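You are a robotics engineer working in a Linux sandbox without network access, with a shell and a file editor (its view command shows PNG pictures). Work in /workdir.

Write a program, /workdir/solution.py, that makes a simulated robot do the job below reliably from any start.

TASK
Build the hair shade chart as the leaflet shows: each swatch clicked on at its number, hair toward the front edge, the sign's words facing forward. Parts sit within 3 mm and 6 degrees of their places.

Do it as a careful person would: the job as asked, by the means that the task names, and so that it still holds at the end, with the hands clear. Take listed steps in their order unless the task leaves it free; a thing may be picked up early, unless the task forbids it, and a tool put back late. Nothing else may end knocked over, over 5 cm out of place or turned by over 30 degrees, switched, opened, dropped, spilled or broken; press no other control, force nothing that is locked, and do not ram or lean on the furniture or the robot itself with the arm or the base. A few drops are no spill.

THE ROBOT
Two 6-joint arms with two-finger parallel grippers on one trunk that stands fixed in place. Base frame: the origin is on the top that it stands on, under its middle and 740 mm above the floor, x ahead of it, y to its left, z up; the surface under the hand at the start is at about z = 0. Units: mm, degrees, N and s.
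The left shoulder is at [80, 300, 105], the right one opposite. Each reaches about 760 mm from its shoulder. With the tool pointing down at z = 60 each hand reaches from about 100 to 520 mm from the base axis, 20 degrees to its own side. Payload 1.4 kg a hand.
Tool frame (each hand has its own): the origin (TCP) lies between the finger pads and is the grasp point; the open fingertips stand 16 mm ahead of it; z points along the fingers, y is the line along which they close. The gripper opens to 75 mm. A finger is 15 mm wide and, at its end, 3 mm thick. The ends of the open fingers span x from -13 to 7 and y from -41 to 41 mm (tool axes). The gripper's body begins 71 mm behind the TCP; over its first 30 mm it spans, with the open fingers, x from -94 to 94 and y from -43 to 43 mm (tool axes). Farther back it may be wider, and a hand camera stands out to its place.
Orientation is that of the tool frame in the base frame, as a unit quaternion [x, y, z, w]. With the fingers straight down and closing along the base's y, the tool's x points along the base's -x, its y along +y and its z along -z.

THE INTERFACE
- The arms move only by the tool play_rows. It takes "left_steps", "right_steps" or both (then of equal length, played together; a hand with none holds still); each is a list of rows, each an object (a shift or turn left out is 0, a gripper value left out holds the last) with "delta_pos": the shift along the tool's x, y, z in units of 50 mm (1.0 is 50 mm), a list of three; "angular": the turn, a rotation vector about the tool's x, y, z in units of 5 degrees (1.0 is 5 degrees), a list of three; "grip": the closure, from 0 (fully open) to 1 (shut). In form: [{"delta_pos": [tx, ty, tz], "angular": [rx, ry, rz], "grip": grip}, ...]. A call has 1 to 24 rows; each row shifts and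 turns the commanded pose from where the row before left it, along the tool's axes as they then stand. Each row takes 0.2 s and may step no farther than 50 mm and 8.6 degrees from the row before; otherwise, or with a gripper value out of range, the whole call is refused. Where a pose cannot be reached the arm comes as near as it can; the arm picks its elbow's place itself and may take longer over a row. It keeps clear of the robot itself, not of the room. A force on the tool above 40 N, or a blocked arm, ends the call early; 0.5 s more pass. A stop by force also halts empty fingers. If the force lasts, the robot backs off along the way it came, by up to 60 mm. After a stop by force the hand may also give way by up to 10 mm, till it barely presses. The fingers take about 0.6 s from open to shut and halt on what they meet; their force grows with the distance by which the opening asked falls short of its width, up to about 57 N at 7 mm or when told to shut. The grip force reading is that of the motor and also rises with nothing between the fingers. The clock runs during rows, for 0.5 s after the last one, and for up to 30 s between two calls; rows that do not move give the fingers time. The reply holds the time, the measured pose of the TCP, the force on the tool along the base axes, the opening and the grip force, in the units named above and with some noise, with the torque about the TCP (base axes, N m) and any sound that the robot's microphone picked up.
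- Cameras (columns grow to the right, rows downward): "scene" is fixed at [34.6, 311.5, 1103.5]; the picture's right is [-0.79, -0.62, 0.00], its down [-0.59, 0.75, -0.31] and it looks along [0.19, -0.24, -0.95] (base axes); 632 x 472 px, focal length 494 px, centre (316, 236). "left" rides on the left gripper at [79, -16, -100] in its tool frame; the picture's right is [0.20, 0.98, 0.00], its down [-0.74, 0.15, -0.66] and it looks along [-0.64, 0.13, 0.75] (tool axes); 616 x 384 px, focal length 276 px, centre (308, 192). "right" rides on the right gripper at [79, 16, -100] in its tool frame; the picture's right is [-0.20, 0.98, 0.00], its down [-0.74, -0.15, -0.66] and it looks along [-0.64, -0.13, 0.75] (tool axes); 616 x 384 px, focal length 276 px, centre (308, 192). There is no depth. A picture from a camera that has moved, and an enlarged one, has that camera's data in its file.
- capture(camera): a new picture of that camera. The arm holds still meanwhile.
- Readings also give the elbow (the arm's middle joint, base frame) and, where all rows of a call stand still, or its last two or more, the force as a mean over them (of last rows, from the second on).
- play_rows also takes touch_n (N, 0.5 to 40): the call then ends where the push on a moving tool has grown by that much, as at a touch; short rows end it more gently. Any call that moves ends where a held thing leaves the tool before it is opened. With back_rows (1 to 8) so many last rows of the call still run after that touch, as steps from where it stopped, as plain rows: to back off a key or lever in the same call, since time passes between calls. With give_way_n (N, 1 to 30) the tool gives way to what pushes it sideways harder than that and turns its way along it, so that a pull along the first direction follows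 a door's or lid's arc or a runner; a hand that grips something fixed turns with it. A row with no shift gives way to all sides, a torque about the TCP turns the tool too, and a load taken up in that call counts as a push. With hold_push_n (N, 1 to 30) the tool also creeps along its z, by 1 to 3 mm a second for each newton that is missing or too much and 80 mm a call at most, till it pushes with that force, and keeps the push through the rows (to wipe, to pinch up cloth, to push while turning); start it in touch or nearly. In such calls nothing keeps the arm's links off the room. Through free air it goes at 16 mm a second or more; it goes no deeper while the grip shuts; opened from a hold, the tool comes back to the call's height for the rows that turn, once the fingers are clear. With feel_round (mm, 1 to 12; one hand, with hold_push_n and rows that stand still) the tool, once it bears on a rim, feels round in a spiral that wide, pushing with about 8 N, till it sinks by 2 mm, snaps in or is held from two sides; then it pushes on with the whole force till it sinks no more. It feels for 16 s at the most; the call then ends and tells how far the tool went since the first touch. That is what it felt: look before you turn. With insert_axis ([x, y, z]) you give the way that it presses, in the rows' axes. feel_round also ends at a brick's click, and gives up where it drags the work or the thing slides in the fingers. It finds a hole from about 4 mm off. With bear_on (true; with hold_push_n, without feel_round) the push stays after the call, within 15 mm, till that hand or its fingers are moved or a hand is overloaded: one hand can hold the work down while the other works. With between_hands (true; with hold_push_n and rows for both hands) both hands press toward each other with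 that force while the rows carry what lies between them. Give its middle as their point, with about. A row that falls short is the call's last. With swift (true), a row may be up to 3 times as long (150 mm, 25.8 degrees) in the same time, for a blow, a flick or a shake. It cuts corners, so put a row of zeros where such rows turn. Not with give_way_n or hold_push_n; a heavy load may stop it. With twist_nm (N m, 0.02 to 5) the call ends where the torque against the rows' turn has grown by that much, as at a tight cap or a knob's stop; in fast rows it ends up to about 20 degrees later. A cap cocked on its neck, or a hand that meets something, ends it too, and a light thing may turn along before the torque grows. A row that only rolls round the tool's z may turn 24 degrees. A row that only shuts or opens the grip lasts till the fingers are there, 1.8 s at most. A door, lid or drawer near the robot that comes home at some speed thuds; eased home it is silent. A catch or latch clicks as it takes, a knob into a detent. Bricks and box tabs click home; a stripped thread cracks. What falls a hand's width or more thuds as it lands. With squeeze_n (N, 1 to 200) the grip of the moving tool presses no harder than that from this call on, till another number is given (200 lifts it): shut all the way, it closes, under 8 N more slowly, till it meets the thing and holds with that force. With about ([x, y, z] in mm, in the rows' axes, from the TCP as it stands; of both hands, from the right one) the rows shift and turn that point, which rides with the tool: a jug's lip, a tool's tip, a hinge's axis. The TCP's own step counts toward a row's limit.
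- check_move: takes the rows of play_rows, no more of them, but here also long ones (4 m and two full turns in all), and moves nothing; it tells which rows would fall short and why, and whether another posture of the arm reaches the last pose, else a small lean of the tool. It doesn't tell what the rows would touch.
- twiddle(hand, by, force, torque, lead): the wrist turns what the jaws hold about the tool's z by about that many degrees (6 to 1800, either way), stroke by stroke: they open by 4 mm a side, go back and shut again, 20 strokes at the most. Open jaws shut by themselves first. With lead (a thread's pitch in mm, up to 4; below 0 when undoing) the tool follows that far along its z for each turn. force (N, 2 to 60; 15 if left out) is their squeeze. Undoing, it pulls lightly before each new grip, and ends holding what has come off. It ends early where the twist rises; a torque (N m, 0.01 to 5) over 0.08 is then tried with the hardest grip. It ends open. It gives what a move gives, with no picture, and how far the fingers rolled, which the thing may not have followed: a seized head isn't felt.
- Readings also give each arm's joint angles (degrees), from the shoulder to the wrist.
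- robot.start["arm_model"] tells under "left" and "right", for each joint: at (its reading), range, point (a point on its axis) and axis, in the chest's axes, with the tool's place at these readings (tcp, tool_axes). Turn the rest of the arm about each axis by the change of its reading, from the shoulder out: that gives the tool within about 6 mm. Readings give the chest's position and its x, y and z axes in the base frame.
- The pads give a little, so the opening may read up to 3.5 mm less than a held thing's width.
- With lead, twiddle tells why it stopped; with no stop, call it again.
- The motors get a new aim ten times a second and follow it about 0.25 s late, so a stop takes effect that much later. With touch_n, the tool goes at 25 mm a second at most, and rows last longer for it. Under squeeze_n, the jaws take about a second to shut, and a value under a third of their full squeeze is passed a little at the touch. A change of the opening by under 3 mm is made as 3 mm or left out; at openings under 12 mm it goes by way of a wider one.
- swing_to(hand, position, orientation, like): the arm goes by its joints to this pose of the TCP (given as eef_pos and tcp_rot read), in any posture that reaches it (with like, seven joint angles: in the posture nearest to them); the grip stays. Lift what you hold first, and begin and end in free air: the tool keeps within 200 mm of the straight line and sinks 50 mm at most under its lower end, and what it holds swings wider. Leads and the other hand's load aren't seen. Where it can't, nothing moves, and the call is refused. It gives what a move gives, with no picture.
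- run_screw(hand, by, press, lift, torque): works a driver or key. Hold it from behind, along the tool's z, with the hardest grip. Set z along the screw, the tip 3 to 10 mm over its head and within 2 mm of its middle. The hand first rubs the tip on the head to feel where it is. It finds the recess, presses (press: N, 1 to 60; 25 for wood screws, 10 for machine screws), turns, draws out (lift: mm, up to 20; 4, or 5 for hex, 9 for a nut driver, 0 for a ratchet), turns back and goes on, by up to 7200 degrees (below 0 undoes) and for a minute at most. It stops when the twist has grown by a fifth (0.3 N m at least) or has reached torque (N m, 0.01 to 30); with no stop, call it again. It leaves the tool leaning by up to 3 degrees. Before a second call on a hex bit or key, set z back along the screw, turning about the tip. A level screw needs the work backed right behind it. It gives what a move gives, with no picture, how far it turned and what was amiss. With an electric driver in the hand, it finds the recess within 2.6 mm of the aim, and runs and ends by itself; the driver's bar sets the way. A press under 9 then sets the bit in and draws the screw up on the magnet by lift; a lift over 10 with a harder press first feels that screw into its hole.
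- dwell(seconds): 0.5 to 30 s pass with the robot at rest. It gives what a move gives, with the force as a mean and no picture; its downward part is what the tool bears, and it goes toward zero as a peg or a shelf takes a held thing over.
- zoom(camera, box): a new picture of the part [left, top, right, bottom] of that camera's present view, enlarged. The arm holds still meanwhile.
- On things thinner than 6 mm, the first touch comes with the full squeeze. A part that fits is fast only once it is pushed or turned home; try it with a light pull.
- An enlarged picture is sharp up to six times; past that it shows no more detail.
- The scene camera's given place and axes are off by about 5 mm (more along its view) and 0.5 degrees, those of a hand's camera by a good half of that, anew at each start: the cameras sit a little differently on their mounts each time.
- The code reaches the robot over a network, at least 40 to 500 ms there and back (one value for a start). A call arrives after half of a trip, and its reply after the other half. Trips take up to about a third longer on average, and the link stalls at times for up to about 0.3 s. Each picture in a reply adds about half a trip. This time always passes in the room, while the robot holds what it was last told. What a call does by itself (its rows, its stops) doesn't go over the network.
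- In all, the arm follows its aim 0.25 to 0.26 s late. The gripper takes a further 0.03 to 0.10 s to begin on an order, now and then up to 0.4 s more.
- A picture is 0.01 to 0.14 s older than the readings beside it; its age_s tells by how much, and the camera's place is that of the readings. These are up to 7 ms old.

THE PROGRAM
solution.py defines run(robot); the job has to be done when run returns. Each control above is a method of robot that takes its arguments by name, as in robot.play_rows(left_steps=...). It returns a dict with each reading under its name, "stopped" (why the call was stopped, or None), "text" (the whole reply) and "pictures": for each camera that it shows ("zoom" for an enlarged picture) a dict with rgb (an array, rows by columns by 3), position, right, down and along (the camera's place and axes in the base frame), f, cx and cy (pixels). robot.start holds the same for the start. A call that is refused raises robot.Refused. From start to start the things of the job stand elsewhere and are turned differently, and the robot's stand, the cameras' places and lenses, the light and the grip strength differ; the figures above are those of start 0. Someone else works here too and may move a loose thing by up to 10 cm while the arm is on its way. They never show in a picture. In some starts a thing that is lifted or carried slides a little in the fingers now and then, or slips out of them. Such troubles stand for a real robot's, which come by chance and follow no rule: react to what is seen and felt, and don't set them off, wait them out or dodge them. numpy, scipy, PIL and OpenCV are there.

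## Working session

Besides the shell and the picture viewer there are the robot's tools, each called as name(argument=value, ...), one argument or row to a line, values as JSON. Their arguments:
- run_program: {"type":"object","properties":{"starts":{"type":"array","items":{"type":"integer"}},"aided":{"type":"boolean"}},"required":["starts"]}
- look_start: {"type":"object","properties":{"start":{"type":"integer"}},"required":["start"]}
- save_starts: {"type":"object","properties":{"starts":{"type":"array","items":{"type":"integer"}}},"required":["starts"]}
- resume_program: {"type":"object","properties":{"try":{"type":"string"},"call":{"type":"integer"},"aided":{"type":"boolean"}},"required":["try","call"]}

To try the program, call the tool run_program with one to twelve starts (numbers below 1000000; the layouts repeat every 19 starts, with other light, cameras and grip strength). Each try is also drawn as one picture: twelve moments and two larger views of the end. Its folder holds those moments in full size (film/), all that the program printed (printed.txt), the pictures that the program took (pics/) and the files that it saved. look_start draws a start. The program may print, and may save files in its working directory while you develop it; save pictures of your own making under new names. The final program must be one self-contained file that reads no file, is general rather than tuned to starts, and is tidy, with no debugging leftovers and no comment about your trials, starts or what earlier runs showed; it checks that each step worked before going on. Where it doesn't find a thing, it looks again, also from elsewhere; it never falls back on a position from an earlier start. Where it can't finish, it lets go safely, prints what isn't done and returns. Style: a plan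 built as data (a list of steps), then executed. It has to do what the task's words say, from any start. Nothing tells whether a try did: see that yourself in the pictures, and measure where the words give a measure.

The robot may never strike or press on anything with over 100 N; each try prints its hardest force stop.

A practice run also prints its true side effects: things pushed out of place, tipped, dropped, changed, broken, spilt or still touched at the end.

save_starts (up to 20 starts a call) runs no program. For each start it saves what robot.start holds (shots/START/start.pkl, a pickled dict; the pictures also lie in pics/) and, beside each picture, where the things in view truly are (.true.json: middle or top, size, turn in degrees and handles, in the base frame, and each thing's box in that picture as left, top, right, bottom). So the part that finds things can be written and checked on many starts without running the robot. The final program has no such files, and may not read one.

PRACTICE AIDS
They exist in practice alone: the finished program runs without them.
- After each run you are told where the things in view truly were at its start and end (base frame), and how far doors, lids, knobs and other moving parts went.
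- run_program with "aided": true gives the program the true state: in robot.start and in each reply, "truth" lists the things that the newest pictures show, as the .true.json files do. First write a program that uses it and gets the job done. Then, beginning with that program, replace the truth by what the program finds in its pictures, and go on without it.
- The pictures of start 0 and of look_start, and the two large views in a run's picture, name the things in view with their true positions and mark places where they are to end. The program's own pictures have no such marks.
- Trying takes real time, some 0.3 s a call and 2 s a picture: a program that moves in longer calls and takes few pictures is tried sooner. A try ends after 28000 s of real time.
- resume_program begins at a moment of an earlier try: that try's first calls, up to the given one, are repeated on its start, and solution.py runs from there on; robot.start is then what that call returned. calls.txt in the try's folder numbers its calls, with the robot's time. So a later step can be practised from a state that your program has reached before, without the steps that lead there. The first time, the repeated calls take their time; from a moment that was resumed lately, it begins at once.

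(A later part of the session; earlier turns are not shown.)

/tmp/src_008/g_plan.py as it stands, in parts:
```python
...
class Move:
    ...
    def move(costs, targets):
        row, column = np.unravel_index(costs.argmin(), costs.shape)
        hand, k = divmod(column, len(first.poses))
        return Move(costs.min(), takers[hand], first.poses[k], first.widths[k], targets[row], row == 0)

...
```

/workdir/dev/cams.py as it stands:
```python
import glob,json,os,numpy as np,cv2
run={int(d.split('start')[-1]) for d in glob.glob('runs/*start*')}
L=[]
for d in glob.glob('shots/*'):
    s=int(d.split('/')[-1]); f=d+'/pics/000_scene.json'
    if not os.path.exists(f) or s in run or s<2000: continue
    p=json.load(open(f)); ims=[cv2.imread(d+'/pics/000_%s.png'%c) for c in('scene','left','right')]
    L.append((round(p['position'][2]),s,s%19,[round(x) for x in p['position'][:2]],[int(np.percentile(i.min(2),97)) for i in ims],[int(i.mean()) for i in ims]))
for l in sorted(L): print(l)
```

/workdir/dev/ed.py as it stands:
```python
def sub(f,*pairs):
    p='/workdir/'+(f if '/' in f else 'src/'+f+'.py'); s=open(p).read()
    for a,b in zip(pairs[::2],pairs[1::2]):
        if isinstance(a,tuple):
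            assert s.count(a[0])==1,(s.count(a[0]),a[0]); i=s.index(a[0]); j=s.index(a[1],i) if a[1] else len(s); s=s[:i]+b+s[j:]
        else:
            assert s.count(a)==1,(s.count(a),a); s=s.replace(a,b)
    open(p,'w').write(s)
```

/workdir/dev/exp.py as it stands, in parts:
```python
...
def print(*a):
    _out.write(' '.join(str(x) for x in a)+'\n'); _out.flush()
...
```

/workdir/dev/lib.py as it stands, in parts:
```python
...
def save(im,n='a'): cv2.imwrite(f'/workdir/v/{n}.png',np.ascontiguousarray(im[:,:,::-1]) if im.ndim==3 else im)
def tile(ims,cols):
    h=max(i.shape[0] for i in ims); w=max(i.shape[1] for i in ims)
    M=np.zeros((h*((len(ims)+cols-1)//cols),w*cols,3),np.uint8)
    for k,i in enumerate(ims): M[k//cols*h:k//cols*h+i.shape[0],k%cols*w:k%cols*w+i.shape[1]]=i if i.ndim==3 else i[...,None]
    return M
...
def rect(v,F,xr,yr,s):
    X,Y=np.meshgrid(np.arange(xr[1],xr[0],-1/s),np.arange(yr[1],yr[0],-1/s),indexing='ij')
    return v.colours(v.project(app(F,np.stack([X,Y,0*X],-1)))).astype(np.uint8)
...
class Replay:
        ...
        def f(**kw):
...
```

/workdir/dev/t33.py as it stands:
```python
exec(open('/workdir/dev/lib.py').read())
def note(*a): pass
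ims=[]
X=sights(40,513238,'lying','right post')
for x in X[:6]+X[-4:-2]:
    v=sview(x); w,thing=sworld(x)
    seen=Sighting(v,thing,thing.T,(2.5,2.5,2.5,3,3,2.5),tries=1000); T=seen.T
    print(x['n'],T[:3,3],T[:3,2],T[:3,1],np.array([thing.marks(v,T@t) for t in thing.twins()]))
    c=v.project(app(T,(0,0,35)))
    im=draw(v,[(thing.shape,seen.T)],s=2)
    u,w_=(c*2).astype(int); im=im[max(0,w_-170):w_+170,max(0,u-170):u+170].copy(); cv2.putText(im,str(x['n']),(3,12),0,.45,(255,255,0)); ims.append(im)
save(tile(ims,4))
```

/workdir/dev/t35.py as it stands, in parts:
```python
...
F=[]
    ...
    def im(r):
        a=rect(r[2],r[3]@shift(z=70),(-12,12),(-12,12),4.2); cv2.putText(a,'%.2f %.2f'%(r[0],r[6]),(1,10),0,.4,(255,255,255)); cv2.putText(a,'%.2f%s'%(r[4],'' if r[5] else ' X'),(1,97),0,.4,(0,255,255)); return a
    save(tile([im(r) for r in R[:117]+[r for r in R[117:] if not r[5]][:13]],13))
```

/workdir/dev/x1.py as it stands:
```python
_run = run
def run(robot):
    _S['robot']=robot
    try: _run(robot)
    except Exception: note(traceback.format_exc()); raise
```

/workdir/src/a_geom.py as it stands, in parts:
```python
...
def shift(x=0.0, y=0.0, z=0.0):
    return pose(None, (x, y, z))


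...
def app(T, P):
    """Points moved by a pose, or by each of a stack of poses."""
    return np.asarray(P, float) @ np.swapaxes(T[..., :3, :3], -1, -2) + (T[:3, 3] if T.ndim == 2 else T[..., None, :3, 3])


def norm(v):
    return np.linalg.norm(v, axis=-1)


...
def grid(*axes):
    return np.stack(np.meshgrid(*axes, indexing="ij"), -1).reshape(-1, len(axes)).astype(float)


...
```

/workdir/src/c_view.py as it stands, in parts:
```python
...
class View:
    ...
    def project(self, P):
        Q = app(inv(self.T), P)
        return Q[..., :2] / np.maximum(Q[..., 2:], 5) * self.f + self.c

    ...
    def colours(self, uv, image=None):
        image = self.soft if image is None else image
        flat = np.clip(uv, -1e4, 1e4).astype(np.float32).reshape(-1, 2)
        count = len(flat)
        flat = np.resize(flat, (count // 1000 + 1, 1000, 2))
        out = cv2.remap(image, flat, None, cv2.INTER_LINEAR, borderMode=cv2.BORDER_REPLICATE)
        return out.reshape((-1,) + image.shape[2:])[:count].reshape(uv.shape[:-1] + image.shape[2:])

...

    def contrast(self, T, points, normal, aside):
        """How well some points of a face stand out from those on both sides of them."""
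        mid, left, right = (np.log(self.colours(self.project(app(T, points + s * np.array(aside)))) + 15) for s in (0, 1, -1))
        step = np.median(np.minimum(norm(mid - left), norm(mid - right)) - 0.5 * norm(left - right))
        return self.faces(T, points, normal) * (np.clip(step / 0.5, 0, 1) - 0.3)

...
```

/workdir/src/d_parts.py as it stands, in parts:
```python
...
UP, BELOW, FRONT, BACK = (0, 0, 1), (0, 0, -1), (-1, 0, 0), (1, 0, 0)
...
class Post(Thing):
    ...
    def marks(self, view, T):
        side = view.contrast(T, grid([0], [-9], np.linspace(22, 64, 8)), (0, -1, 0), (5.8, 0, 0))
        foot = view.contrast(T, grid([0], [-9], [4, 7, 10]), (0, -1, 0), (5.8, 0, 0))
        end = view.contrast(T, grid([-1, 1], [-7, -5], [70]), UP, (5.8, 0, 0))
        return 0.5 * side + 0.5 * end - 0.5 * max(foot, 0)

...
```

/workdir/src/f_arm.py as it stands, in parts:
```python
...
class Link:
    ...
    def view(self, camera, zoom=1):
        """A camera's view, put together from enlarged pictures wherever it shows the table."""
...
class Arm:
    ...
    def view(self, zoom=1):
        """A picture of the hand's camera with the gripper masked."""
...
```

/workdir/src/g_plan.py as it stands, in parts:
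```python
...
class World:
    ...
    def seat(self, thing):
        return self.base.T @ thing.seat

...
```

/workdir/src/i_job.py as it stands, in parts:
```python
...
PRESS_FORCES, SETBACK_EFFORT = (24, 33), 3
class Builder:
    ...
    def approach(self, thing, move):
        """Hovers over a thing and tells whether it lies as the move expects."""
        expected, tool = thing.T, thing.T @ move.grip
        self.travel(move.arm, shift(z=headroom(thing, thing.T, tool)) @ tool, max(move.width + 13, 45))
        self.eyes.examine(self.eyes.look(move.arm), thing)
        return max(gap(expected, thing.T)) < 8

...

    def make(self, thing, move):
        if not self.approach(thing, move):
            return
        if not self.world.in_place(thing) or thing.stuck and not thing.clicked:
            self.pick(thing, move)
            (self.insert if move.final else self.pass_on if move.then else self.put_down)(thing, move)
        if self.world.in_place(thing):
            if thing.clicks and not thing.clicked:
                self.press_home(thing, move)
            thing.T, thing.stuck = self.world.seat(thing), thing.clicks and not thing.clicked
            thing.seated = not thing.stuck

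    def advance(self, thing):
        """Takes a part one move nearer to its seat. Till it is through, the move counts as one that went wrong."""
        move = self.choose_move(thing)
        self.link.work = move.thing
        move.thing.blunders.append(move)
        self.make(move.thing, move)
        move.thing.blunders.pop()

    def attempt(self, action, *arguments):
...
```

```bash
cd /workdir && cat src/g_plan.py; cat dev/lib.py
```

```text
# ---------------------------------------------------------------- what is where, and how to move it

ROBOT = Shape([], soft=[block(0, 0, 116, 116, 0, 70), block(0, 0, 80, 80, 0, 1000)]
              + [block(60, y, *size) for y in (-300, 300) for size in ((86, 44, 0, 150), (66, 66, 0, 150), (44, 86, 0, 150), (80, 210, 0, 20))])
HOLDER = Shape([], soft=[block(0, y, 30, 16, 0, 14) for y in (-70, 70)])
GRIPPER = Shape([], soft=[(-32, 8, -25, 25, -11, 16), (-62, 13, -37, 37, -40, -11), (-94, 16, -45, 45, -71, -40),
                          (-96, 110, -60, 60, -260, -71)])


class World:
    def __init__(self, parts):
        self.base, self.leaflet, self.trays = Base("base"), Leaflet("leaflet"), [Tray("left tray"), Tray("right tray")]
        self.fixtures, self.holder = [*self.trays, self.leaflet], []
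        self.parts, self.things = parts, [self.base, *self.fixtures, *parts]

    def shapes(self, things=None, without=None):
        return [(t.shape, t.T) for t in (self.things if things is None else things) if t.T is not None and t is not without]

    def loose(self):
        return [part for part in self.parts if not part.seated]

    def doubtful(self):
        return [thing for thing in self.fixtures + self.loose() if thing.evidence < 0]

    def chart(self):
        return [self.base] + [part for part in self.parts if part.seated]

    def landmarks(self):
        return self.chart() + [thing for thing in self.fixtures + self.loose() if thing.evidence >= UNCONFIRMED]

    def untangle(self):
        """Of two parts that seem to take up the same room, dismisses the less certain."""
        for weak, strong in itertools.combinations(sorted(self.loose(), key=lambda part: part.evidence), 2):
            if len(self.shapes([weak, strong])) == 2 and max(weak.share_within(strong), strong.share_within(weak)) > 0.15:
                weak.dismiss()

    def floor(self):
        return Relief(self.shapes(self.trays + self.chart()) + self.holder * bool(self.parts[-1].blunders))

    def relief(self, *without):
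        return Relief(self.shapes([thing for thing in self.things if thing not in without]) + [(ROBOT, np.eye(4))] + self.holder)

    def seat(self, thing):
        return self.base.T @ thing.seat

    def in_place(self, thing):
        return thing.T is not None and (np.abs(to_twist(inv(self.seat(thing)) @ thing.T)) < (5.5, 5.5, 4, 7, 7, 7)).all()

    def way_in(self, thing):
        """The poses that a part passes on its way to its seat, from where it first hovers."""
        poses = self.base.T @ np.concatenate([[thing.entry.start]] + [leg for leg, _ in thing.entry.legs])
        return [shift(-1 - thing.entry.in_front, 0, 10) @ poses[0], *poses]


class Grips:
    """Ways to hold a thing: the tool's poses in its frame, the widths between the fingers and what each costs."""

    def __init__(self, thing, skew):
        rows, askew = [], turned_about(PINCH, Rx(skew)) @ shift(z=-0.16 * abs(skew))
        for (point, axis, width, cost), sign, angle in itertools.product(thing.pinches, (1, -1), np.arange(0, 360, thing.grip_step)):
            y = sign * np.eye(3)[axis]
            z = rotv(y * np.radians(angle)) @ np.eye(3)[axis - 1]
            R = np.c_[np.cross(y, z), y, z]
            rows.append((pose(R, point - R @ PINCH) @ askew, width, cost + (skew / 9) ** 2))
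        self.poses, self.widths, self.costs = map(np.array, zip(*rows))

    def rate(self, arm, T, others, relief):
        """What it costs an arm to hold the thing at a pose, and to reach some others, in each way; infinite where it can't."""
        cost = np.full(len(self.poses), np.inf)
        tools = T @ self.poses
        ok = np.flatnonzero((tools[:, 2, 2] < -0.3) & (np.abs(tools[:, 2, 1]) < 0.6))
        near = np.clip(arm.chain.ik(pose(Ry(-15) @ DOWN, T[:3, 3])), *arm.chain.limits.T)
        q = arm.correction.readings(np.array([T, *others])[:, None] @ self.poses[ok], near)
        room, bend = arm.chain.room(q).min(0), q[..., 2].min(0) + arm.chain.kink
        strain = 0.08 * np.maximum(0, 8 - room) + np.maximum(0, 3 - bend / 12) ** 2
        ok, q, strain = ok[room > 2], q[0, room > 2], strain[room > 2]
        if not len(ok):
            return cost
        tools = tools[ok]
        fingers = finger_points(2) + np.multiply.outer(self.widths[ok] / 2, np.sign(finger_points(2)) * (0, 1, 0))
        fingers[:, 1::2, 1] += 3.5 * np.sign(fingers[:, 1::2, 1])
        fingers, body = app(tools, fingers), app(tools, BODY)
        tight, close, wide = (relief.clearance(fingers, margin) for margin in (1, 4, 10))
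        shanks = fingers[:, finger_points(2)[:, 2] < -15]
        brushing = sum(fee * (relief.clearance(shanks, margin) < 3) for margin, fee in ((4, 2), (9, 1.4)))
        barely, above = (relief.clearance(body, margin) for margin in (1, 10))
        lever = norm((arm.chain.joints(q)[:, 2] - app(tools, PINCH[None])[:, 0])[:, :2])
        level_gaze = np.maximum(0, (tools @ arm.mount)[:, 2, 2] + 0.35)
        value = (self.costs[ok] + 1.5 * level_gaze + strain + (lever / 190) ** 2 + 0.02 * np.maximum(0, q[:, 0] - 70)
                 + 0.25 * (close < 0) + 0.1 * (wide < 0) + brushing + 0.02 * np.clip(20 - above, 0, 20) + 4 * (above < 7))
        cost[ok] = np.where((tight > 0) & (barely > 4), value, np.inf)
        return cost


# Taking a thing with one arm and grip, and setting it down at a target, which is its seat if the move is final.
# If the target is in the air, the other hand then takes over with a move of its own.
Move = collections.namedtuple("Move", "cost thing arm grip width target final then", defaults=[None])


class Handling:
    """What it costs to take a thing, and to hold it elsewhere, with each arm and grip."""

    def __init__(self, world, arms, thing, ignoring=()):
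        self.arms, self.thing, self.relief = arms, thing, world.relief(thing, *ignoring)
        self.skewed, self.seat = [Grips(thing, skew) for skew in thing.skews], world.seat(thing)
        corners = app(thing.T, thing.shape.corners)
        unsunk = shift(z=max(0, self.relief.under(corners).min() - corners[:, 2].min())) @ thing.T
        takings = np.array([self.rate(unsunk, skew=k) for k in range(len(self.skewed))])
        self.taking, self.best_skew = takings.min(0), takings.argmin(0)
        self.seating = self.rate(self.seat, world.way_in(thing))
        self.hindrance = min(self.taking.min(), 10) + min(self.seating.min(), 10)
        for blunder in thing.blunders:
            alike = (self.skewed[0].poses[:, :3, :3] * blunder.grip[:3, :3]).sum((1, 2)) > 2.95
            self.taking += np.concatenate([(arm is blunder.arm) * (0.2 + 0.5 * alike) for arm in arms])

    def rate(self, T, others=None, skew=0):
        return np.concatenate([self.skewed[skew].rate(arm, T, others or [shift(z=self.thing.rise) @ T], self.relief) for arm in self.arms])

    def resting(self, places):
        return np.array([self.rate(T) for T in places]).reshape(len(places), len(self.taking))

    def cheapest(self, targets, costs):
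        """The best move, if there is any, to one of some targets, given what each arm and grip cost from there on."""
        costs = self.taking + costs
        if not np.isfinite(costs).any():
            return None
        row, column = np.unravel_index(costs.argmin(), costs.shape)
        grips = self.skewed[self.best_skew[column]]
        hand, k = divmod(column, len(grips.poses))
        return Move(costs.min(), self.thing, self.arms[hand], grips.poses[k], grips.widths[k], targets[row], targets[row] is self.seat)


def headroom(thing, T, tool):
    """How far a tool at a thing must rise for its fingers to pass over it."""
    return max(HOVER, app(T, thing.shape.corners)[:, 2].max() - app(tool, PINCH)[2] + 16)


def resting_places(thing, rests, relief, middle):
    """Free, level poses, well within the table's ends, at which a thing can be set down to be taken anew, with their costs."""
    spots = grid(np.arange(110, 520, 12), np.arange(-520, 620, 12))
    level = relief.under(spots)
    anchors = np.r_[grid([130, 330], [-440, -170, 330, 480]), [(140, -40), (140, 70), (230, -140), (330, -300), thing.T[:2, 3]]]
    places, fees = [], []
    for stance, yaw in itertools.product(rests, range(0, 360, 20)):
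        T = pose(Rz(yaw) @ stance)
        T[:3, 3] = -np.r_[app(T, thing.middle)[:2], app(T, thing.shape.corners)[:, 2].min()]
        size = thing.shape.hi - thing.shape.lo
        foot = app(T, grid(*(np.linspace(lo, lo + s, int(s / 16) + 2) for lo, s in zip(thing.shape.lo, size))))
        foot = spots[:, None] + foot[foot[:, 2] < 0.1, :2]
        free = ((relief.under(foot) == level[:, None]) & (relief.under(foot, 10) == level[:, None])).all(1) & (level < 8)
        free &= (np.abs(foot[..., 1] - middle[1]) < 510).all(1)
        roomy = (relief.under(foot, 18) == level[:, None]).all(1)
        if free.any():
            for k in np.unique((norm(spots - anchors[:, None]) + 1e6 * ~free + 40 * ~roomy).argmin(1)):
                places.append(shift(*spots[k], level[k]) @ T)
                fees.append(thing.rest_fee + 0.1 * ~roomy[k] + 0.1 * (level[k] == 0) + norm(spots[k] - thing.T[:2, 3]) / 3000)
    return places, np.reshape(fees, (-1, 1))


def passing_move(ways):
    """A move that holds a thing out for the other hand, which comes from the side and takes it as its seat asks."""
    grips, moves = ways.skewed[0], []
    for (taker, seating), rank in itertools.product(zip(ways.arms, np.split(ways.seating, 2)), range(0, 32, 4)):
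        k, side = seating.argsort()[rank], taker.chain.side
        then = Move(seating[k], ways.thing, taker, grips.poses[k], grips.widths[k], ways.seat, True)
        tools = [pose(Rz(side * yaw) @ Ry(pitch) @ Rz(roll), (300, side * y, 150))
                 for y, yaw, pitch, roll in itertools.product((0, 60), (45, 65, 85), (110, 125), (90, -90))]
        places = [tool @ inv(then.grip) for tool in tools if taker.chain.room(taker.angles(tool @ shift(z=-STAND_OFF))) > 6]
        apart = np.array([GRIPPER.distance(P).min() for P in app(inv(then.grip) @ grips.poses, np.vstack([finger_points(75), BODY]))])
        crowding = np.concatenate([np.where((apart > 18) & (arm is not taker), 20 / np.maximum(apart, 1), np.inf) for arm in ways.arms])
        move = ways.cheapest(places, ways.resting(places) + crowding + then.cost)
        moves += [move._replace(then=then)] if move else []
    return min(moves, key=lambda move: move.cost, default=None)


def onward_move(world, arms, thing):
    """The first move of the cheapest way to a thing's seat, by way of resting places if need be."""
    ways = Handling(world, arms, thing)
    best = ways.cheapest([ways.seat], ways.seating[None])
    for rests, patience in (thing.rests[:1], 0.2), (thing.rests, 1.8):
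        if best and best.cost < ways.taking.min() + thing.rest_fee + patience:
            break
        places, fees = resting_places(thing, rests, ways.relief, world.base.T[:3, 3])
        there, from_grip = ways.resting(places), ways.seating
        for _ in range(4):
            from_place = fees + (there + from_grip).min(1, keepdims=True)
            from_grip = np.minimum(from_grip, (there + from_place).min(0, initial=np.inf))
        best = ways.cheapest([ways.seat, *places], np.vstack([ways.seating, there + from_place]))
    return best or passing_move(ways)


def clearing_move(world, arms, thing):
    """If loose parts are much in a thing's way, a move that sets aside the one that is most to blame."""
    def spot(part):
        return app(part.T, part.middle)

    def hindrance(ignoring):
        return Handling(world, arms, thing, ignoring).hindrance

    loose = [part for part in world.loose() if part.T is not None]
    near = [part for part in loose if part.small and part is not thing and not world.in_place(part)
            and norm(spot(part) - [spot(thing), world.seat(thing)[:3, 3]]).min() < 140]
    if not near or hindrance([]) < hindrance(near) + 1.3:
        return None
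    for part in sorted(near, key=lambda part: hindrance([part]) - hindrance([other for other in near if other is not part]))[:2]:
        ways = Handling(world, arms, part)
        places, fees = resting_places(part, part.rests, ways.relief, world.base.T[:3, 3])
        others = np.array([spot(other) for other in loose + [thing] * 2 if other is not part])
        crowding = [[2 * np.maximum(0, 1 - norm(others - app(T, part.middle)) / 150).sum()] for T in places]
        move = ways.cheapest(places, ways.resting(places) + fees + np.reshape(crowding, fees.shape))
        if move and ways.taking.min() < hindrance([]) - hindrance(near) + 0.5:
            return move
    return None


def route(arm, goal, relief, width):
    """Joint angles to pass through, so that the hand and its load stay above everything on the way."""
    points = np.vstack([finger_points(arm.width), finger_points(width), BODY])
    if arm.held:
        points = np.vstack([points] + [app(arm.hold, coat(box, 0, 14)[:, :3]) for box in arm.held.shape.boxes])
    ends, (stand, offsets, rest) = np.array([arm.aim - arm.droop, goal]), arm.correction.errors(goal)

    def lack(start, end, margin, wanted):
        poses = stand @ arm.chain.fk(np.linspace(start, end, 40) + offsets) @ rest
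        return max(0, (wanted - relief.clearance(app(poses, points), margin)).max())

    def raised(height, ahead=0):
        upright = arm.chain.ik(shift(ahead, 0, height) @ arm.chain.fk(ends))
        return np.where(arm.chain.room(upright)[:, None] > 2, upright, ends - height / 7 * np.eye(6)[1])

    options = [ends, *map(raised, (15, 30, 50, 75, 110)), raised(50, ahead=45)]
    options += [ends + tuck * (REST - ends) * (0, 1, 1, 1, 1, 0) - rise * np.eye(6)[1] for tuck in (0.4, 1) for rise in (5, 15, 25)]
    arch = 13 * np.minimum(1, 0.3 + 3 * np.sin(np.linspace(0, np.pi, 40)))
    faults = [lack(ends[0], up, 5, 0) + lack(up, over, 10, arch) + lack(over, goal, 5, 0) for up, over in options]
    best = np.argmin(faults + 0.3 * np.arange(len(options)))
    if best > 5 or faults[best] > 2: note("   ROUTE", arm.held and arm.held.name, best, np.array(faults), arm.chain.fk(ends)[:, :3, 3].ravel())  #D
    return [*options[best], goal]
import glob, json, pickle, time, sys, os
for _f in sorted(glob.glob('/workdir/src/*.py')): exec(compile(open(_f).read(),_f,'exec'))
exec(open('/workdir/dev/wrap.py').read())
def note(*a): print(*a)
_snap=snap
def snap(*a): pass
def called(*a): pass
def make_parts(): return [p for s in make_plan() for p in s.parts]
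def record(*a): pass
def loadpic(f):
    f=f[:-4] if f.endswith('.png') else f
    p=json.load(open(f+'.json')); p={k:np.array(v) if isinstance(v,list) else v for k,v in p.items()}
    p['rgb']=cv2.imread(f+'.png')[:,:,::-1].copy(); return p
def save(im,n='a'): cv2.imwrite(f'/workdir/v/{n}.png',np.ascontiguousarray(im[:,:,::-1]) if im.ndim==3 else im)
def tile(ims,cols):
    h=max(i.shape[0] for i in ims); w=max(i.shape[1] for i in ims)
    M=np.zeros((h*((len(ims)+cols-1)//cols),w*cols,3),np.uint8)
    for k,i in enumerate(ims): M[k//cols*h:k//cols*h+i.shape[0],k%cols*w:k%cols*w+i.shape[1]]=i if i.ndim==3 else i[...,None]
    return M
def draw(v,parts,blockers=(),s=1,im=None,col=(0,255,0),text=None):
    if im is None:
        im=v.rgb.copy(); im[v.covered>0]=im[v.covered>0]//2+np.array([40,0,0],np.uint8)
        im=cv2.resize(im,None,fx=s,fy=s,interpolation=cv2.INTER_CUBIC if s>1 else cv2.INTER_AREA)
    if parts:
        P,D=v.outline(parts,blockers); uv=v.project(P)
        for u in uv[v.shows(uv)]: cv2.circle(im,tuple(int(x) for x in np.rint(((u+.5)*s-.5)*16)),12,col,-1,cv2.LINE_AA,4)
    if text: cv2.putText(im,text,(3,12),0,.45,(255,255,0))
    return im
def rect(v,F,xr,yr,s):
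    X,Y=np.meshgrid(np.arange(xr[1],xr[0],-1/s),np.arange(yr[1],yr[0],-1/s),indexing='ij')
    return v.colours(v.project(app(F,np.stack([X,Y,0*X],-1)))).astype(np.uint8)
def runpics(run):
    """(call, name, kw, readings, picture file) for each picture of a run that saved log.pkl"""
    d=glob.glob(f'/workdir/runs/{run:03d}_*')[0]
    log=pickle.load(open(d+'/log.pkl','rb'))
    fs=sorted([f for f in glob.glob(d+'/pics/*.png') if not os.path.basename(f).startswith('000_')],key=lambda f:int(os.path.basename(f).split('_')[0]))
    out=[];last=None
    for n,name,kw,e in log:
        if 'left_eef_pos' in e: last=e
        if name in('capture','zoom') and len(out)<len(fs): out.append((n,name,kw,last,fs[len(out)]))
    return out,log
def readT(e,h): return pose(Rotation.from_quat(e[h+'_tcp_rot']).as_matrix(),e[h+'_eef_pos'])

def coverfingers(v,T,w):
    for s in(-1,1):
        P=np.array([(9,0,17),(-6,0,17),(9,4,17),(-6,4,17),(14,0,-65),(-65,0,-65),(18,26,-65),(-65,26,-65)],float)
        P[:,1]=s*(P[:,1]+w/2); v.cover(app(T,P),3*v.f/130)
    v.cover(app(T,grid([-94,5],[-60,60],[-66,-80])),5)
def mosaic(s):
    fs=sorted(glob.glob(f'/workdir/runs/006_start{s}/pics/*zoom.png'))
    return stitch(loadpic(sorted(glob.glob(f'/workdir/runs/006_start{s}/pics/*scene.png'))[-1]),[loadpic(f) for f in fs],3)
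SV=[0,1,2,6,7,9,12,14,16,17]
def truth(s):
    T={}
    for cam in ['scene','left','right']:
        for t in json.load(open(f'/workdir/shots/{s%19}/pics/000_{cam}.true.json'))['things']: T[(t['name'],tuple(t['centre']))]=t
    return list(T.values())
def calls(d):
    f=open(d+'/log.pkl','rb'); out=[]
    while True:
        try: out.append(pickle.load(f))
        except EOFError: return out
def pictures(d):
    fs=sorted(glob.glob(d+'/my/*.png'))
    out=[];last=None
    for n,name,kw,e in calls(d):
        if 'left_eef_pos' in e: last=e
        if name in('capture','zoom') and len(out)<len(fs): out.append((n,kw['camera'],last,fs[len(out)]))
    return out
def rundir(r,s): return '/workdir/runs/%03d_start%d'%(r,s)
class Replay:
    """Gives the recorded pictures in their order; a move sets the readings to those of the next picture."""
    class Refused(Exception): pass
    def __init__(s,d,start,after=0):
        s.pics=[p for p in pictures(d) if p[0]>after]; s.start=pickle.load(open(d+'/start.pkl','rb')); s.n=0; s.moved=True
        if '021_' in d:
            k={}; out=[]
            for p in s.pics:
                if 'zoom' not in p[3]: k[p[1]]=k.get(p[1],0)+1
                if k[p[1]]<6: out.append(p)
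            s.pics=out
    def __getattr__(s,name):
        def f(**kw):
            if name not in('capture','zoom'):
                while s.pics and 'zoom' in s.pics[0][3]: s.pics.pop(0)
                s.moved=True; return s.pics[0][2] if s.pics else s.e
            if name=='capture' and not s.moved: return dict(text='',pictures={kw['camera']:loadpic(s.file)})
            s.moved=False
            if name=='zoom' and not (s.pics and 'zoom' in s.pics[0][3]): return dict(text='',pictures={'zoom':loadpic(s.file)})
            s.n,c,s.e,file=s.pics.pop(0); s.file=file; assert c==kw['camera'],(s.n,c,kw)
            return dict(text='',pictures={'zoom' if name=='zoom' else c:loadpic(file)})
        return f
SURVEYS=[(21,s) for s in (20, 330033, 110011, 550055, 27, 69, 80, 87, 86, 47, 2, 16)]+[(33,925553),(23,106),(33,448335),(29,119),(29,220022),(31,440044)]
OLD=[(16,s) for s in (20,330033,110011,23,550055,69,48,6006,8008,37,33,36)]+[(12,s) for s in (27,19,21,24,25,26)]+[(10,2)]
def alltruth(s):
    T={}
    for k in os.listdir('/workdir/shots'):
        if int(k)%19==s%19:
            for cam in ['scene','left','right']:
                for t in json.load(open(f'/workdir/shots/{k}/pics/000_{cam}.true.json'))['things']: T[(t['name'],tuple(np.round(np.array(t['centre'])/4)))]=t
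    return list(T.values())
def errors(w,s):
    """rigid offset of the world from the truth, and each thing's remaining error"""
    tr=alltruth(s); ts=[t for t in [w.base]+w.parts if t.T is not None]
    C=np.array([app(t.T,(t.shape.lo+t.shape.hi)/2 if not isinstance(t,Swatch) else (-19.3,0,8.5)) for t in ts]); key=lambda t:type(t).__name__.lower() if not isinstance(t,Sign) else 'chart sign'
    cand=[np.array([x['centre'] for x in tr if key(t) in x['name']]) for t in ts]
    M=shift(*(cand[0][0]-C[0])[:2])
    for _ in range(3):
        D=np.array([c[norm(c-p).argmin()] for c,p in zip(cand,app(M,C))]); ok=norm(D-app(M,C))<25
        a,b=C[ok]-C[ok].mean(0),D[ok]-D[ok].mean(0); R=Rz(np.degrees(np.angle(((b[:,0]+1j*b[:,1])*(a[:,0]-1j*a[:,1])).sum())))
        M=pose(R,(D[ok].mean(0)-R@C[ok].mean(0))*(1,1,0))
    w.M=M; return np.r_[(C[0]-app(M,C[0]))[:2],-yaw_of(M)],{t.name:e for t,e in zip(ts,app(M,C)-D)}
def sights(r,s,kind=None,name=''):
    f=open(rundir(r,s)+'/sights.pkl','rb'); out=[]
    while True:
        try: x=pickle.load(f); out+=x if isinstance(x,list) else [x]
        except EOFError: break
    P={n:f for n,c,e,f in pictures(rundir(r,s))}
    for x in out: x['pic']=P[x['n']]; x['id']=(r,s,x['n'])
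    return [x for x in out if kind in (None,x['kind']) and name in x['name']]
def sview(x):
    v=View(loadpic(x['pic'])); v.T=x['VT']; v.covered=cv2.imdecode(x['covered'],0); return v
def sworld(x):
    w=World(make_parts())
    for t in w.things: t.T,t.seated=x['world'][t.name]
    return w,[t for t in w.things if t.name==x['name']][0]
```

```bash
cd /workdir && cat > dev/t36.py <<'E'
__name__='x'
exec(open('/workdir/dev/t35.py').read())
def step(v,T,xs,ys,q,a=5.8):
    P=grid(xs,ys,[70])
    mid,left,right=(np.log(v.colours(v.project(app(T,Q)))+15) for Q in (P,P*(0,1,1)+(a,0,0),P*(0,1,1)-(a,0,0)))
    s=(np.minimum(norm(mid-left),norm(mid-right))-.5*norm(left-right)).reshape(len(xs),len(ys))
    return np.percentile(s,q) if q else s.min(1).max()
def oldstep(v,T):
    P=grid([-1,1],[-7,-5],[70])
    mid, left, right = (np.log(v.colours(v.project(app(T, P + s * np.array((5.8,0,0))))) + 15) for s in (0, 1, -1))
    return np.median(np.minimum(norm(mid - left), norm(mid - right)) - 0.5 * norm(left - right))
V={'old':oldstep,'p75':lambda v,T:step(v,T,np.linspace(-2.4,2.4,5),[-7,-5],75),'p90':lambda v,T:step(v,T,np.linspace(-2.4,2.4,5),[-7,-5],90),'minmax':lambda v,T:step(v,T,np.linspace(-2.4,2.4,7),[-7,-5],0),'minmax6':lambda v,T:step(v,T,np.linspace(-2.4,2.4,7),[-6.5,-5],0),'new':new}
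S={k:np.array([[f(v,T@t) for t in tw[:4]] for id,v,T,w,ly in F]) for k,f in V.items()}
for k in S: print(k.ljust(8),np.histogram(S[k].max(1),[-9,.02,.05,.08,.11,.15,.2,.25,.3,.4,9])[0], 'second',np.histogram(np.sort(S[k],1)[:,-2],[-9,.02,.05,.08,.11,.15,.2,.25,.3,.4,9])[0])
k='minmax'
idx=[i for i in np.argsort(S[k].max(1)) if S[k][i].max()>.04 and S['old'][i].max()<.25]
def im(i):
    id,v,T,w,ly=F[i]; a=rect(v,T@tw[S[k][i].argmax()]@shift(z=70),(-12,12),(-12,12),5); cv2.putText(a,'%.2f %.2f'%(S[k][i].max(),np.sort(S[k][i])[-2]),(1,10),0,.4,(255,255,255)); cv2.putText(a,'%.2f'%(S['old'][i].max()),(1,117),0,.4,(0,255,255)); return a
print(len(idx)); save(tile([im(i) for i in idx],10))
E
python dev/t36.py
```

```text
old      [ 45   6   6   4   9   8   3   6   9 374] second [371  62  20   8   5   3   0   1   0   0]
p75      [ 33  10   2   1   7   5   5   7   9 391] second [266 101  46  19  12  11   6   4   4   1]
p90      [ 24  16   3   0   2   5   6   2   9 403] second [179  74  65  45  34  25  22  10  10   6]
minmax   [ 38   6   3   2   2  11   4   5   9 390] second [269  62  34  31  20  19  14  12   4   5]
minmax6  [ 35  10   1   2   3   3   7   5   8 396] second [262  63  39  27  25  21  13  11   4   5]
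new      [  2  11   7   3   7   6   6   5  14 409] second [ 97 163  73  45  30  15  13  12  16   6]
38
```

View /workdir/v/a.png

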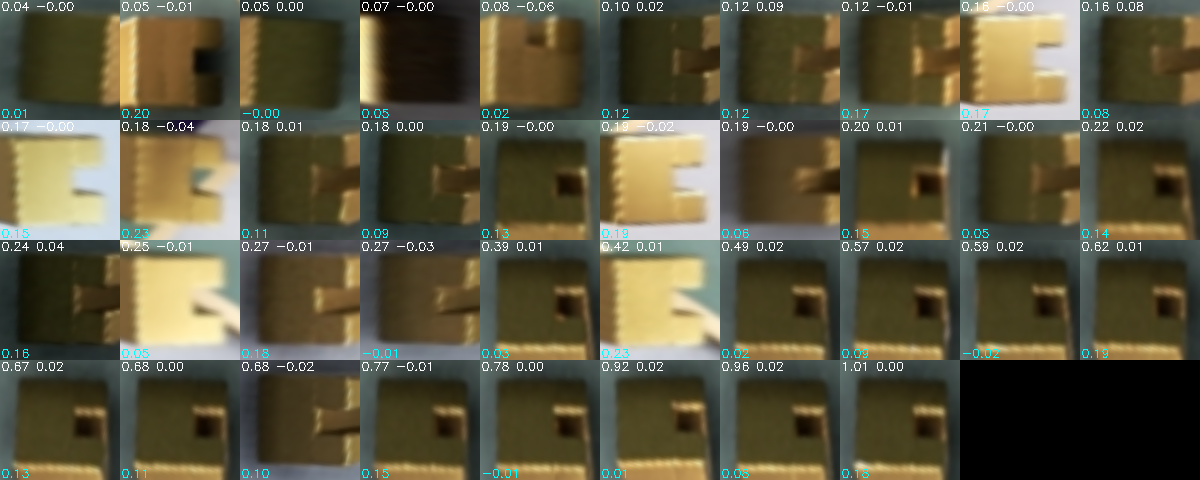

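```bash
cd /workdir && cat >> dev/t36.py <<'E'
def med(v,T,xs,ys):
    P=grid(xs,ys,[70])
    mid,left,right=(np.log(v.colours(v.project(app(T,Q)))+15) for Q in (P,P*(0,1,1)+(5.8,0,0),P*(0,1,1)-(5.8,0,0)))
    return np.median((np.minimum(norm(mid-left),norm(mid-right))-.5*norm(left-right)).reshape(len(xs),len(ys)),1)
for name,f in {'max5':lambda v,T:np.clip(med(v,T,np.linspace(-2,2,5),[-7,-5])/.5,0,1).max(),
  'top3':lambda v,T:np.sort(np.clip(med(v,T,np.linspace(-2,2,5),[-7,-5])/.5,0,1))[-3:].mean(),
  'top2':lambda v,T:np.sort(np.clip(med(v,T,np.linspace(-2,2,5),[-7,-5])/.5,0,1))[-2:].mean(),
  'top2b':lambda v,T:np.sort(np.clip(med(v,T,np.linspace(-2,2,5),[-7,-6,-5])/.5,0,1))[-2:].mean(),
  'top3of7':lambda v,T:np.sort(np.clip(med(v,T,np.linspace(-2.4,2.4,7),[-7,-5])/.5,0,1))[-3:].mean(),
  'old':lambda v,T:np.clip(oldstep(v,T)/.5,0,1)}.items():
    A=np.array([[f(v,T@t) for t in tw[:4]] for id,v,T,w,ly in F]); s=np.sort(A,1); notch=S['minmax'].max(1)+S['old'].max(1)>.17
    ref=(S['minmax']+S['old']).argmax(1)
    print(name.ljust(8),'blank top',np.sort(s[~notch,-1])[-5:],'notch low',np.sort(s[notch,-1])[:10],'wrong',(A.argmax(1)!=ref)[notch].sum(),'margin low',np.sort((s[:,-1]-s[:,-2])[notch])[:8])
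E
python dev/t36.py | tail -12
```

```text
p75      [ 33  10   2   1   7   5   5   7   9 391] second [266 101  46  19  12  11   6   4   4   1]
p90      [ 24  16   3   0   2   5   6   2   9 403] second [179  74  65  45  34  25  22  10  10   6]
minmax   [ 38   6   3   2   2  11   4   5   9 390] second [269  62  34  31  20  19  14  12   4   5]
minmax6  [ 35  10   1   2   3   3   7   5   8 396] second [262  63  39  27  25  21  13  11   4   5]
new      [  2  11   7   3   7   6   6   5  14 409] second [ 97 163  73  45  30  15  13  12  16   6]
38
max5     blank top [0.11 0.15 0.16 0.29 0.33] notch low [0.3  0.32 0.35 0.36 0.36 0.37 0.43 0.5  0.5  0.54] wrong 0 margin low [0.08 0.12 0.14 0.15 0.16 0.2  0.22 0.29]
top3     blank top [0.07 0.08 0.15 0.25 0.27] notch low [0.23 0.25 0.26 0.27 0.31 0.34 0.34 0.35 0.38 0.39] wrong 0 margin low [0.11 0.13 0.22 0.25 0.27 0.31 0.31 0.34]
top2     blank top [0.09 0.09 0.16 0.27 0.28] notch low [0.27 0.29 0.3  0.35 0.35 0.36 0.36 0.39 0.42 0.43] wrong 0 margin low [0.12 0.13 0.21 0.3  0.33 0.35 0.35 0.36]
top2b    blank top [0.09 0.13 0.2  0.25 0.28] notch low [0.27 0.28 0.33 0.34 0.35 0.36 0.36 0.37 0.4  0.47] wrong 0 margin low [0.2  0.21 0.22 0.23 0.27 0.28 0.31 0.32]
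top3of7  blank top [0.09 0.09 0.16 0.25 0.27] notch low [0.26 0.27 0.33 0.35 0.36 0.36 0.37 0.37 0.39 0.4 ] wrong 0 margin low [0.11 0.15 0.21 0.28 0.31 0.33 0.33 0.35]
old      blank top [0.05 0.06 0.06 0.1  0.11] notch low [0.   0.   0.   0.02 0.05 0.06 0.1  0.1  0.11 0.16] wrong 2 margin low [0.   0.   0.   0.02 0.04 0.06 0.1  0.1 ]
```

```bash
cd /workdir && cat > /tmp/e.py <<'E'
exec(open('/workdir/dev/ed.py').read())
sub('c_view','''    def contrast(self, T, points, normal, aside):
        """How well some points of a face stand out from those on both sides of them."""
        mid, left, right = (np.log(self.colours(self.project(app(T, points + s * np.array(aside)))) + 15) for s in (0, 1, -1))
''','''    def contrast(self, T, points, normal, flank=5.8):
        """How well some points of a face stand out from its flanks on both sides of x = 0."""
        lines = [points, *(points * (0, 1, 1) + (x, 0, 0) for x in (flank, -flank))]
        mid, left, right = np.log(self.colours(self.project(app(T, np.array(lines)))) + 15)
''')
sub('d_parts','''np.linspace(22, 64, 8)), (0, -1, 0), (5.8, 0, 0))''','''np.linspace(22, 64, 8)), (0, -1, 0))''',
'''[4, 7, 10]), (0, -1, 0), (5.8, 0, 0))''','''[4, 7, 10]), (0, -1, 0))''',
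'''        end = view.contrast(T, grid([-1, 1], [-7, -5], [70]), UP, (5.8, 0, 0))
''','''        end = np.sort([view.contrast(T, grid([x], [-7, -6, -5], [70]), UP) for x in range(-2, 3)])[-2:].mean()
''')
sub('i_job','''    def make(self, thing, move):
        if not self.approach(thing, move):
            return
        if not self''','''    def make(self, thing, move):
        if not self''',
'''        """Takes a part one move nearer to its seat. Till it is through, the move counts as one that went wrong."""
''','''        """Takes a part one move nearer to its seat.

        Till it is through, the move counts as one that went wrong. So does one that is called off after much effort.
        """
''',
'''        self.make(move.thing, move)
        move.thing.blunders.pop()
''','''        if self.approach(move.thing, move):
            self.make(move.thing, move)
        elif thing.effort > SETBACK_EFFORT:
            return
        move.thing.blunders.pop()
''')
E
python /tmp/e.py && grep -n "contrast" src/*.py && python dev/t33.py
```

```text
src/c_view.py:138:    def contrast(self, T, points, normal, flank=5.8):
src/d_parts.py:244:        side = view.contrast(T, grid([0], [-9], np.linspace(22, 64, 8)), (0, -1, 0))
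src/d_parts.py:245:        foot = view.contrast(T, grid([0], [-9], [4, 7, 10]), (0, -1, 0))
src/d_parts.py:246:        end = np.sort([view.contrast(T, grid([x], [-7, -6, -5], [70]), UP) for x in range(-2, 3)])[-2:].mean()
425 [ 468.78 -393.15    9.26] [ 0.69 -0.72  0.01] [0.72 0.69 0.01] [ 0.    0.    0.   -0.15 -0.1  -0.1  -0.1  -0.25]
436 [ 306.15 -138.56   14.15] [ 0.5  -0.87 -0.02] [0.87 0.5  0.01] [ 0.19 -0.15 -0.15 -0.28  0.    0.    0.   -0.15]
439 [ 342.55 -203.88   13.42] [-0.5   0.87 -0.02] [ 0.87  0.5  -0.06] [-0.15 -0.29 -0.15 -0.1   0.   -0.15  0.    0.  ]
442 [ 305.97 -138.67   13.94] [ 0.49 -0.87 -0.02] [0.87 0.49 0.01] [ 0.35 -0.15 -0.15 -0.26  0.    0.    0.   -0.15]
445 [ 342.42 -203.58   13.71] [-0.5   0.87 -0.01] [0.06 0.05 1.  ] [-0.15 -0.15 -0.3  -0.15 -0.15  0.    0.    0.  ]
448 [ 306.55 -137.59   13.61] [ 0.49 -0.87 -0.02] [0.87 0.49 0.06] [ 0.24 -0.15 -0.15 -0.3   0.    0.    0.   -0.15]
499 [ 343.6  -203.86   13.74] [-0.49  0.87 -0.02] [-0.87 -0.49  0.09] [-0.15 -0.15 -0.15 -0.28  0.    0.    0.   -0.15]
502 [ 307.6  -138.17   14.05] [ 0.49 -0.87 -0.02] [0.87 0.49 0.05] [ 0.21 -0.15 -0.15 -0.29  0.    0.    0.   -0.15]
```

```bash
cd /workdir && python dev/cams.py | tail -30; ./mk.sh x1.py; cp -r src keep/src_041; python -m py_compile solution.py && echo ok; cat mk.sh
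```

```text
(1128, 2002, 7, [23, 98], [231, 194, 209], [126, 106, 109])
(1128, 123456, 13, [61, 88], [252, 245, 208], [134, 139, 104])
(1128, 638572, 1, [1, 165], [236, 227, 230], [133, 116, 120])
(1128, 990099, 9, [0, 128], [179, 210, 211], [101, 114, 115])
(1129, 732762, 8, [4, 217], [250, 209, 215], [145, 118, 113])
(1131, 7007, 15, [25, 176], [235, 207, 201], [128, 112, 110])
(1132, 9009, 3, [24, 135], [225, 247, 242], [128, 128, 124])
(1134, 770077, 7, [66, 132], [235, 219, 224], [129, 123, 115])
(1139, 513096, 1, [62, 237], [254, 229, 231], [146, 119, 121])
(1142, 5005, 8, [86, 239], [232, 195, 215], [136, 105, 104])
(1144, 323813, 15, [30, 89], [236, 227, 224], [134, 126, 116])
(1148, 89467, 15, [64, 118], [243, 243, 219], [133, 135, 111])
(1150, 277681, 15, [46, 43], [248, 247, 226], [134, 133, 115])
(1166, 121059, 10, [-45, 216], [220, 217, 194], [120, 115, 103])
(1171, 374234, 10, [-26, 218], [242, 242, 255], [137, 130, 146])
(1401, 154127, 18, [-132, 286], [225, 229, 204], [130, 127, 105])
(1428, 263354, 14, [-97, 397], [234, 198, 228], [146, 112, 117])
(1432, 954789, 1, [-195, 129], [243, 221, 216], [148, 112, 115])
(1436, 801985, 14, [-207, 204], [254, 223, 226], [152, 123, 119])
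(1437, 792159, 11, [-117, -56], [243, 202, 204], [149, 109, 105])
(1445, 3003, 1, [-148, 240], [242, 216, 215], [133, 111, 115])
(1446, 745599, 1, [-84, 380], [240, 212, 219], [149, 110, 118])
(1447, 235139, 14, [-138, 279], [231, 222, 211], [144, 130, 111])
(1448, 698340, 14, [-147, 255], [198, 212, 241], [119, 117, 128])
(1452, 4004, 14, [-120, 279], [254, 211, 199], [150, 121, 104])
(1454, 421206, 14, [-100, 297], [236, 208, 231], [145, 116, 119])
(1456, 440098, 1, [-109, 250], [242, 239, 213], [139, 122, 112])
(1461, 414676, 1, [-105, 187], [229, 215, 208], [134, 115, 107])
(1466, 148670, 14, [-83, 268], [243, 215, 220], [141, 122, 120])
(1472, 645520, 14, [-62, 267], [219, 221, 238], [134, 126, 123])
ok
#!/bin/bash
# dev build: mk.sh tail.py
cd /workdir; cat src/*.py dev/wrap.py dev/$1 > solution.py; python -m py_compile solution.py
```

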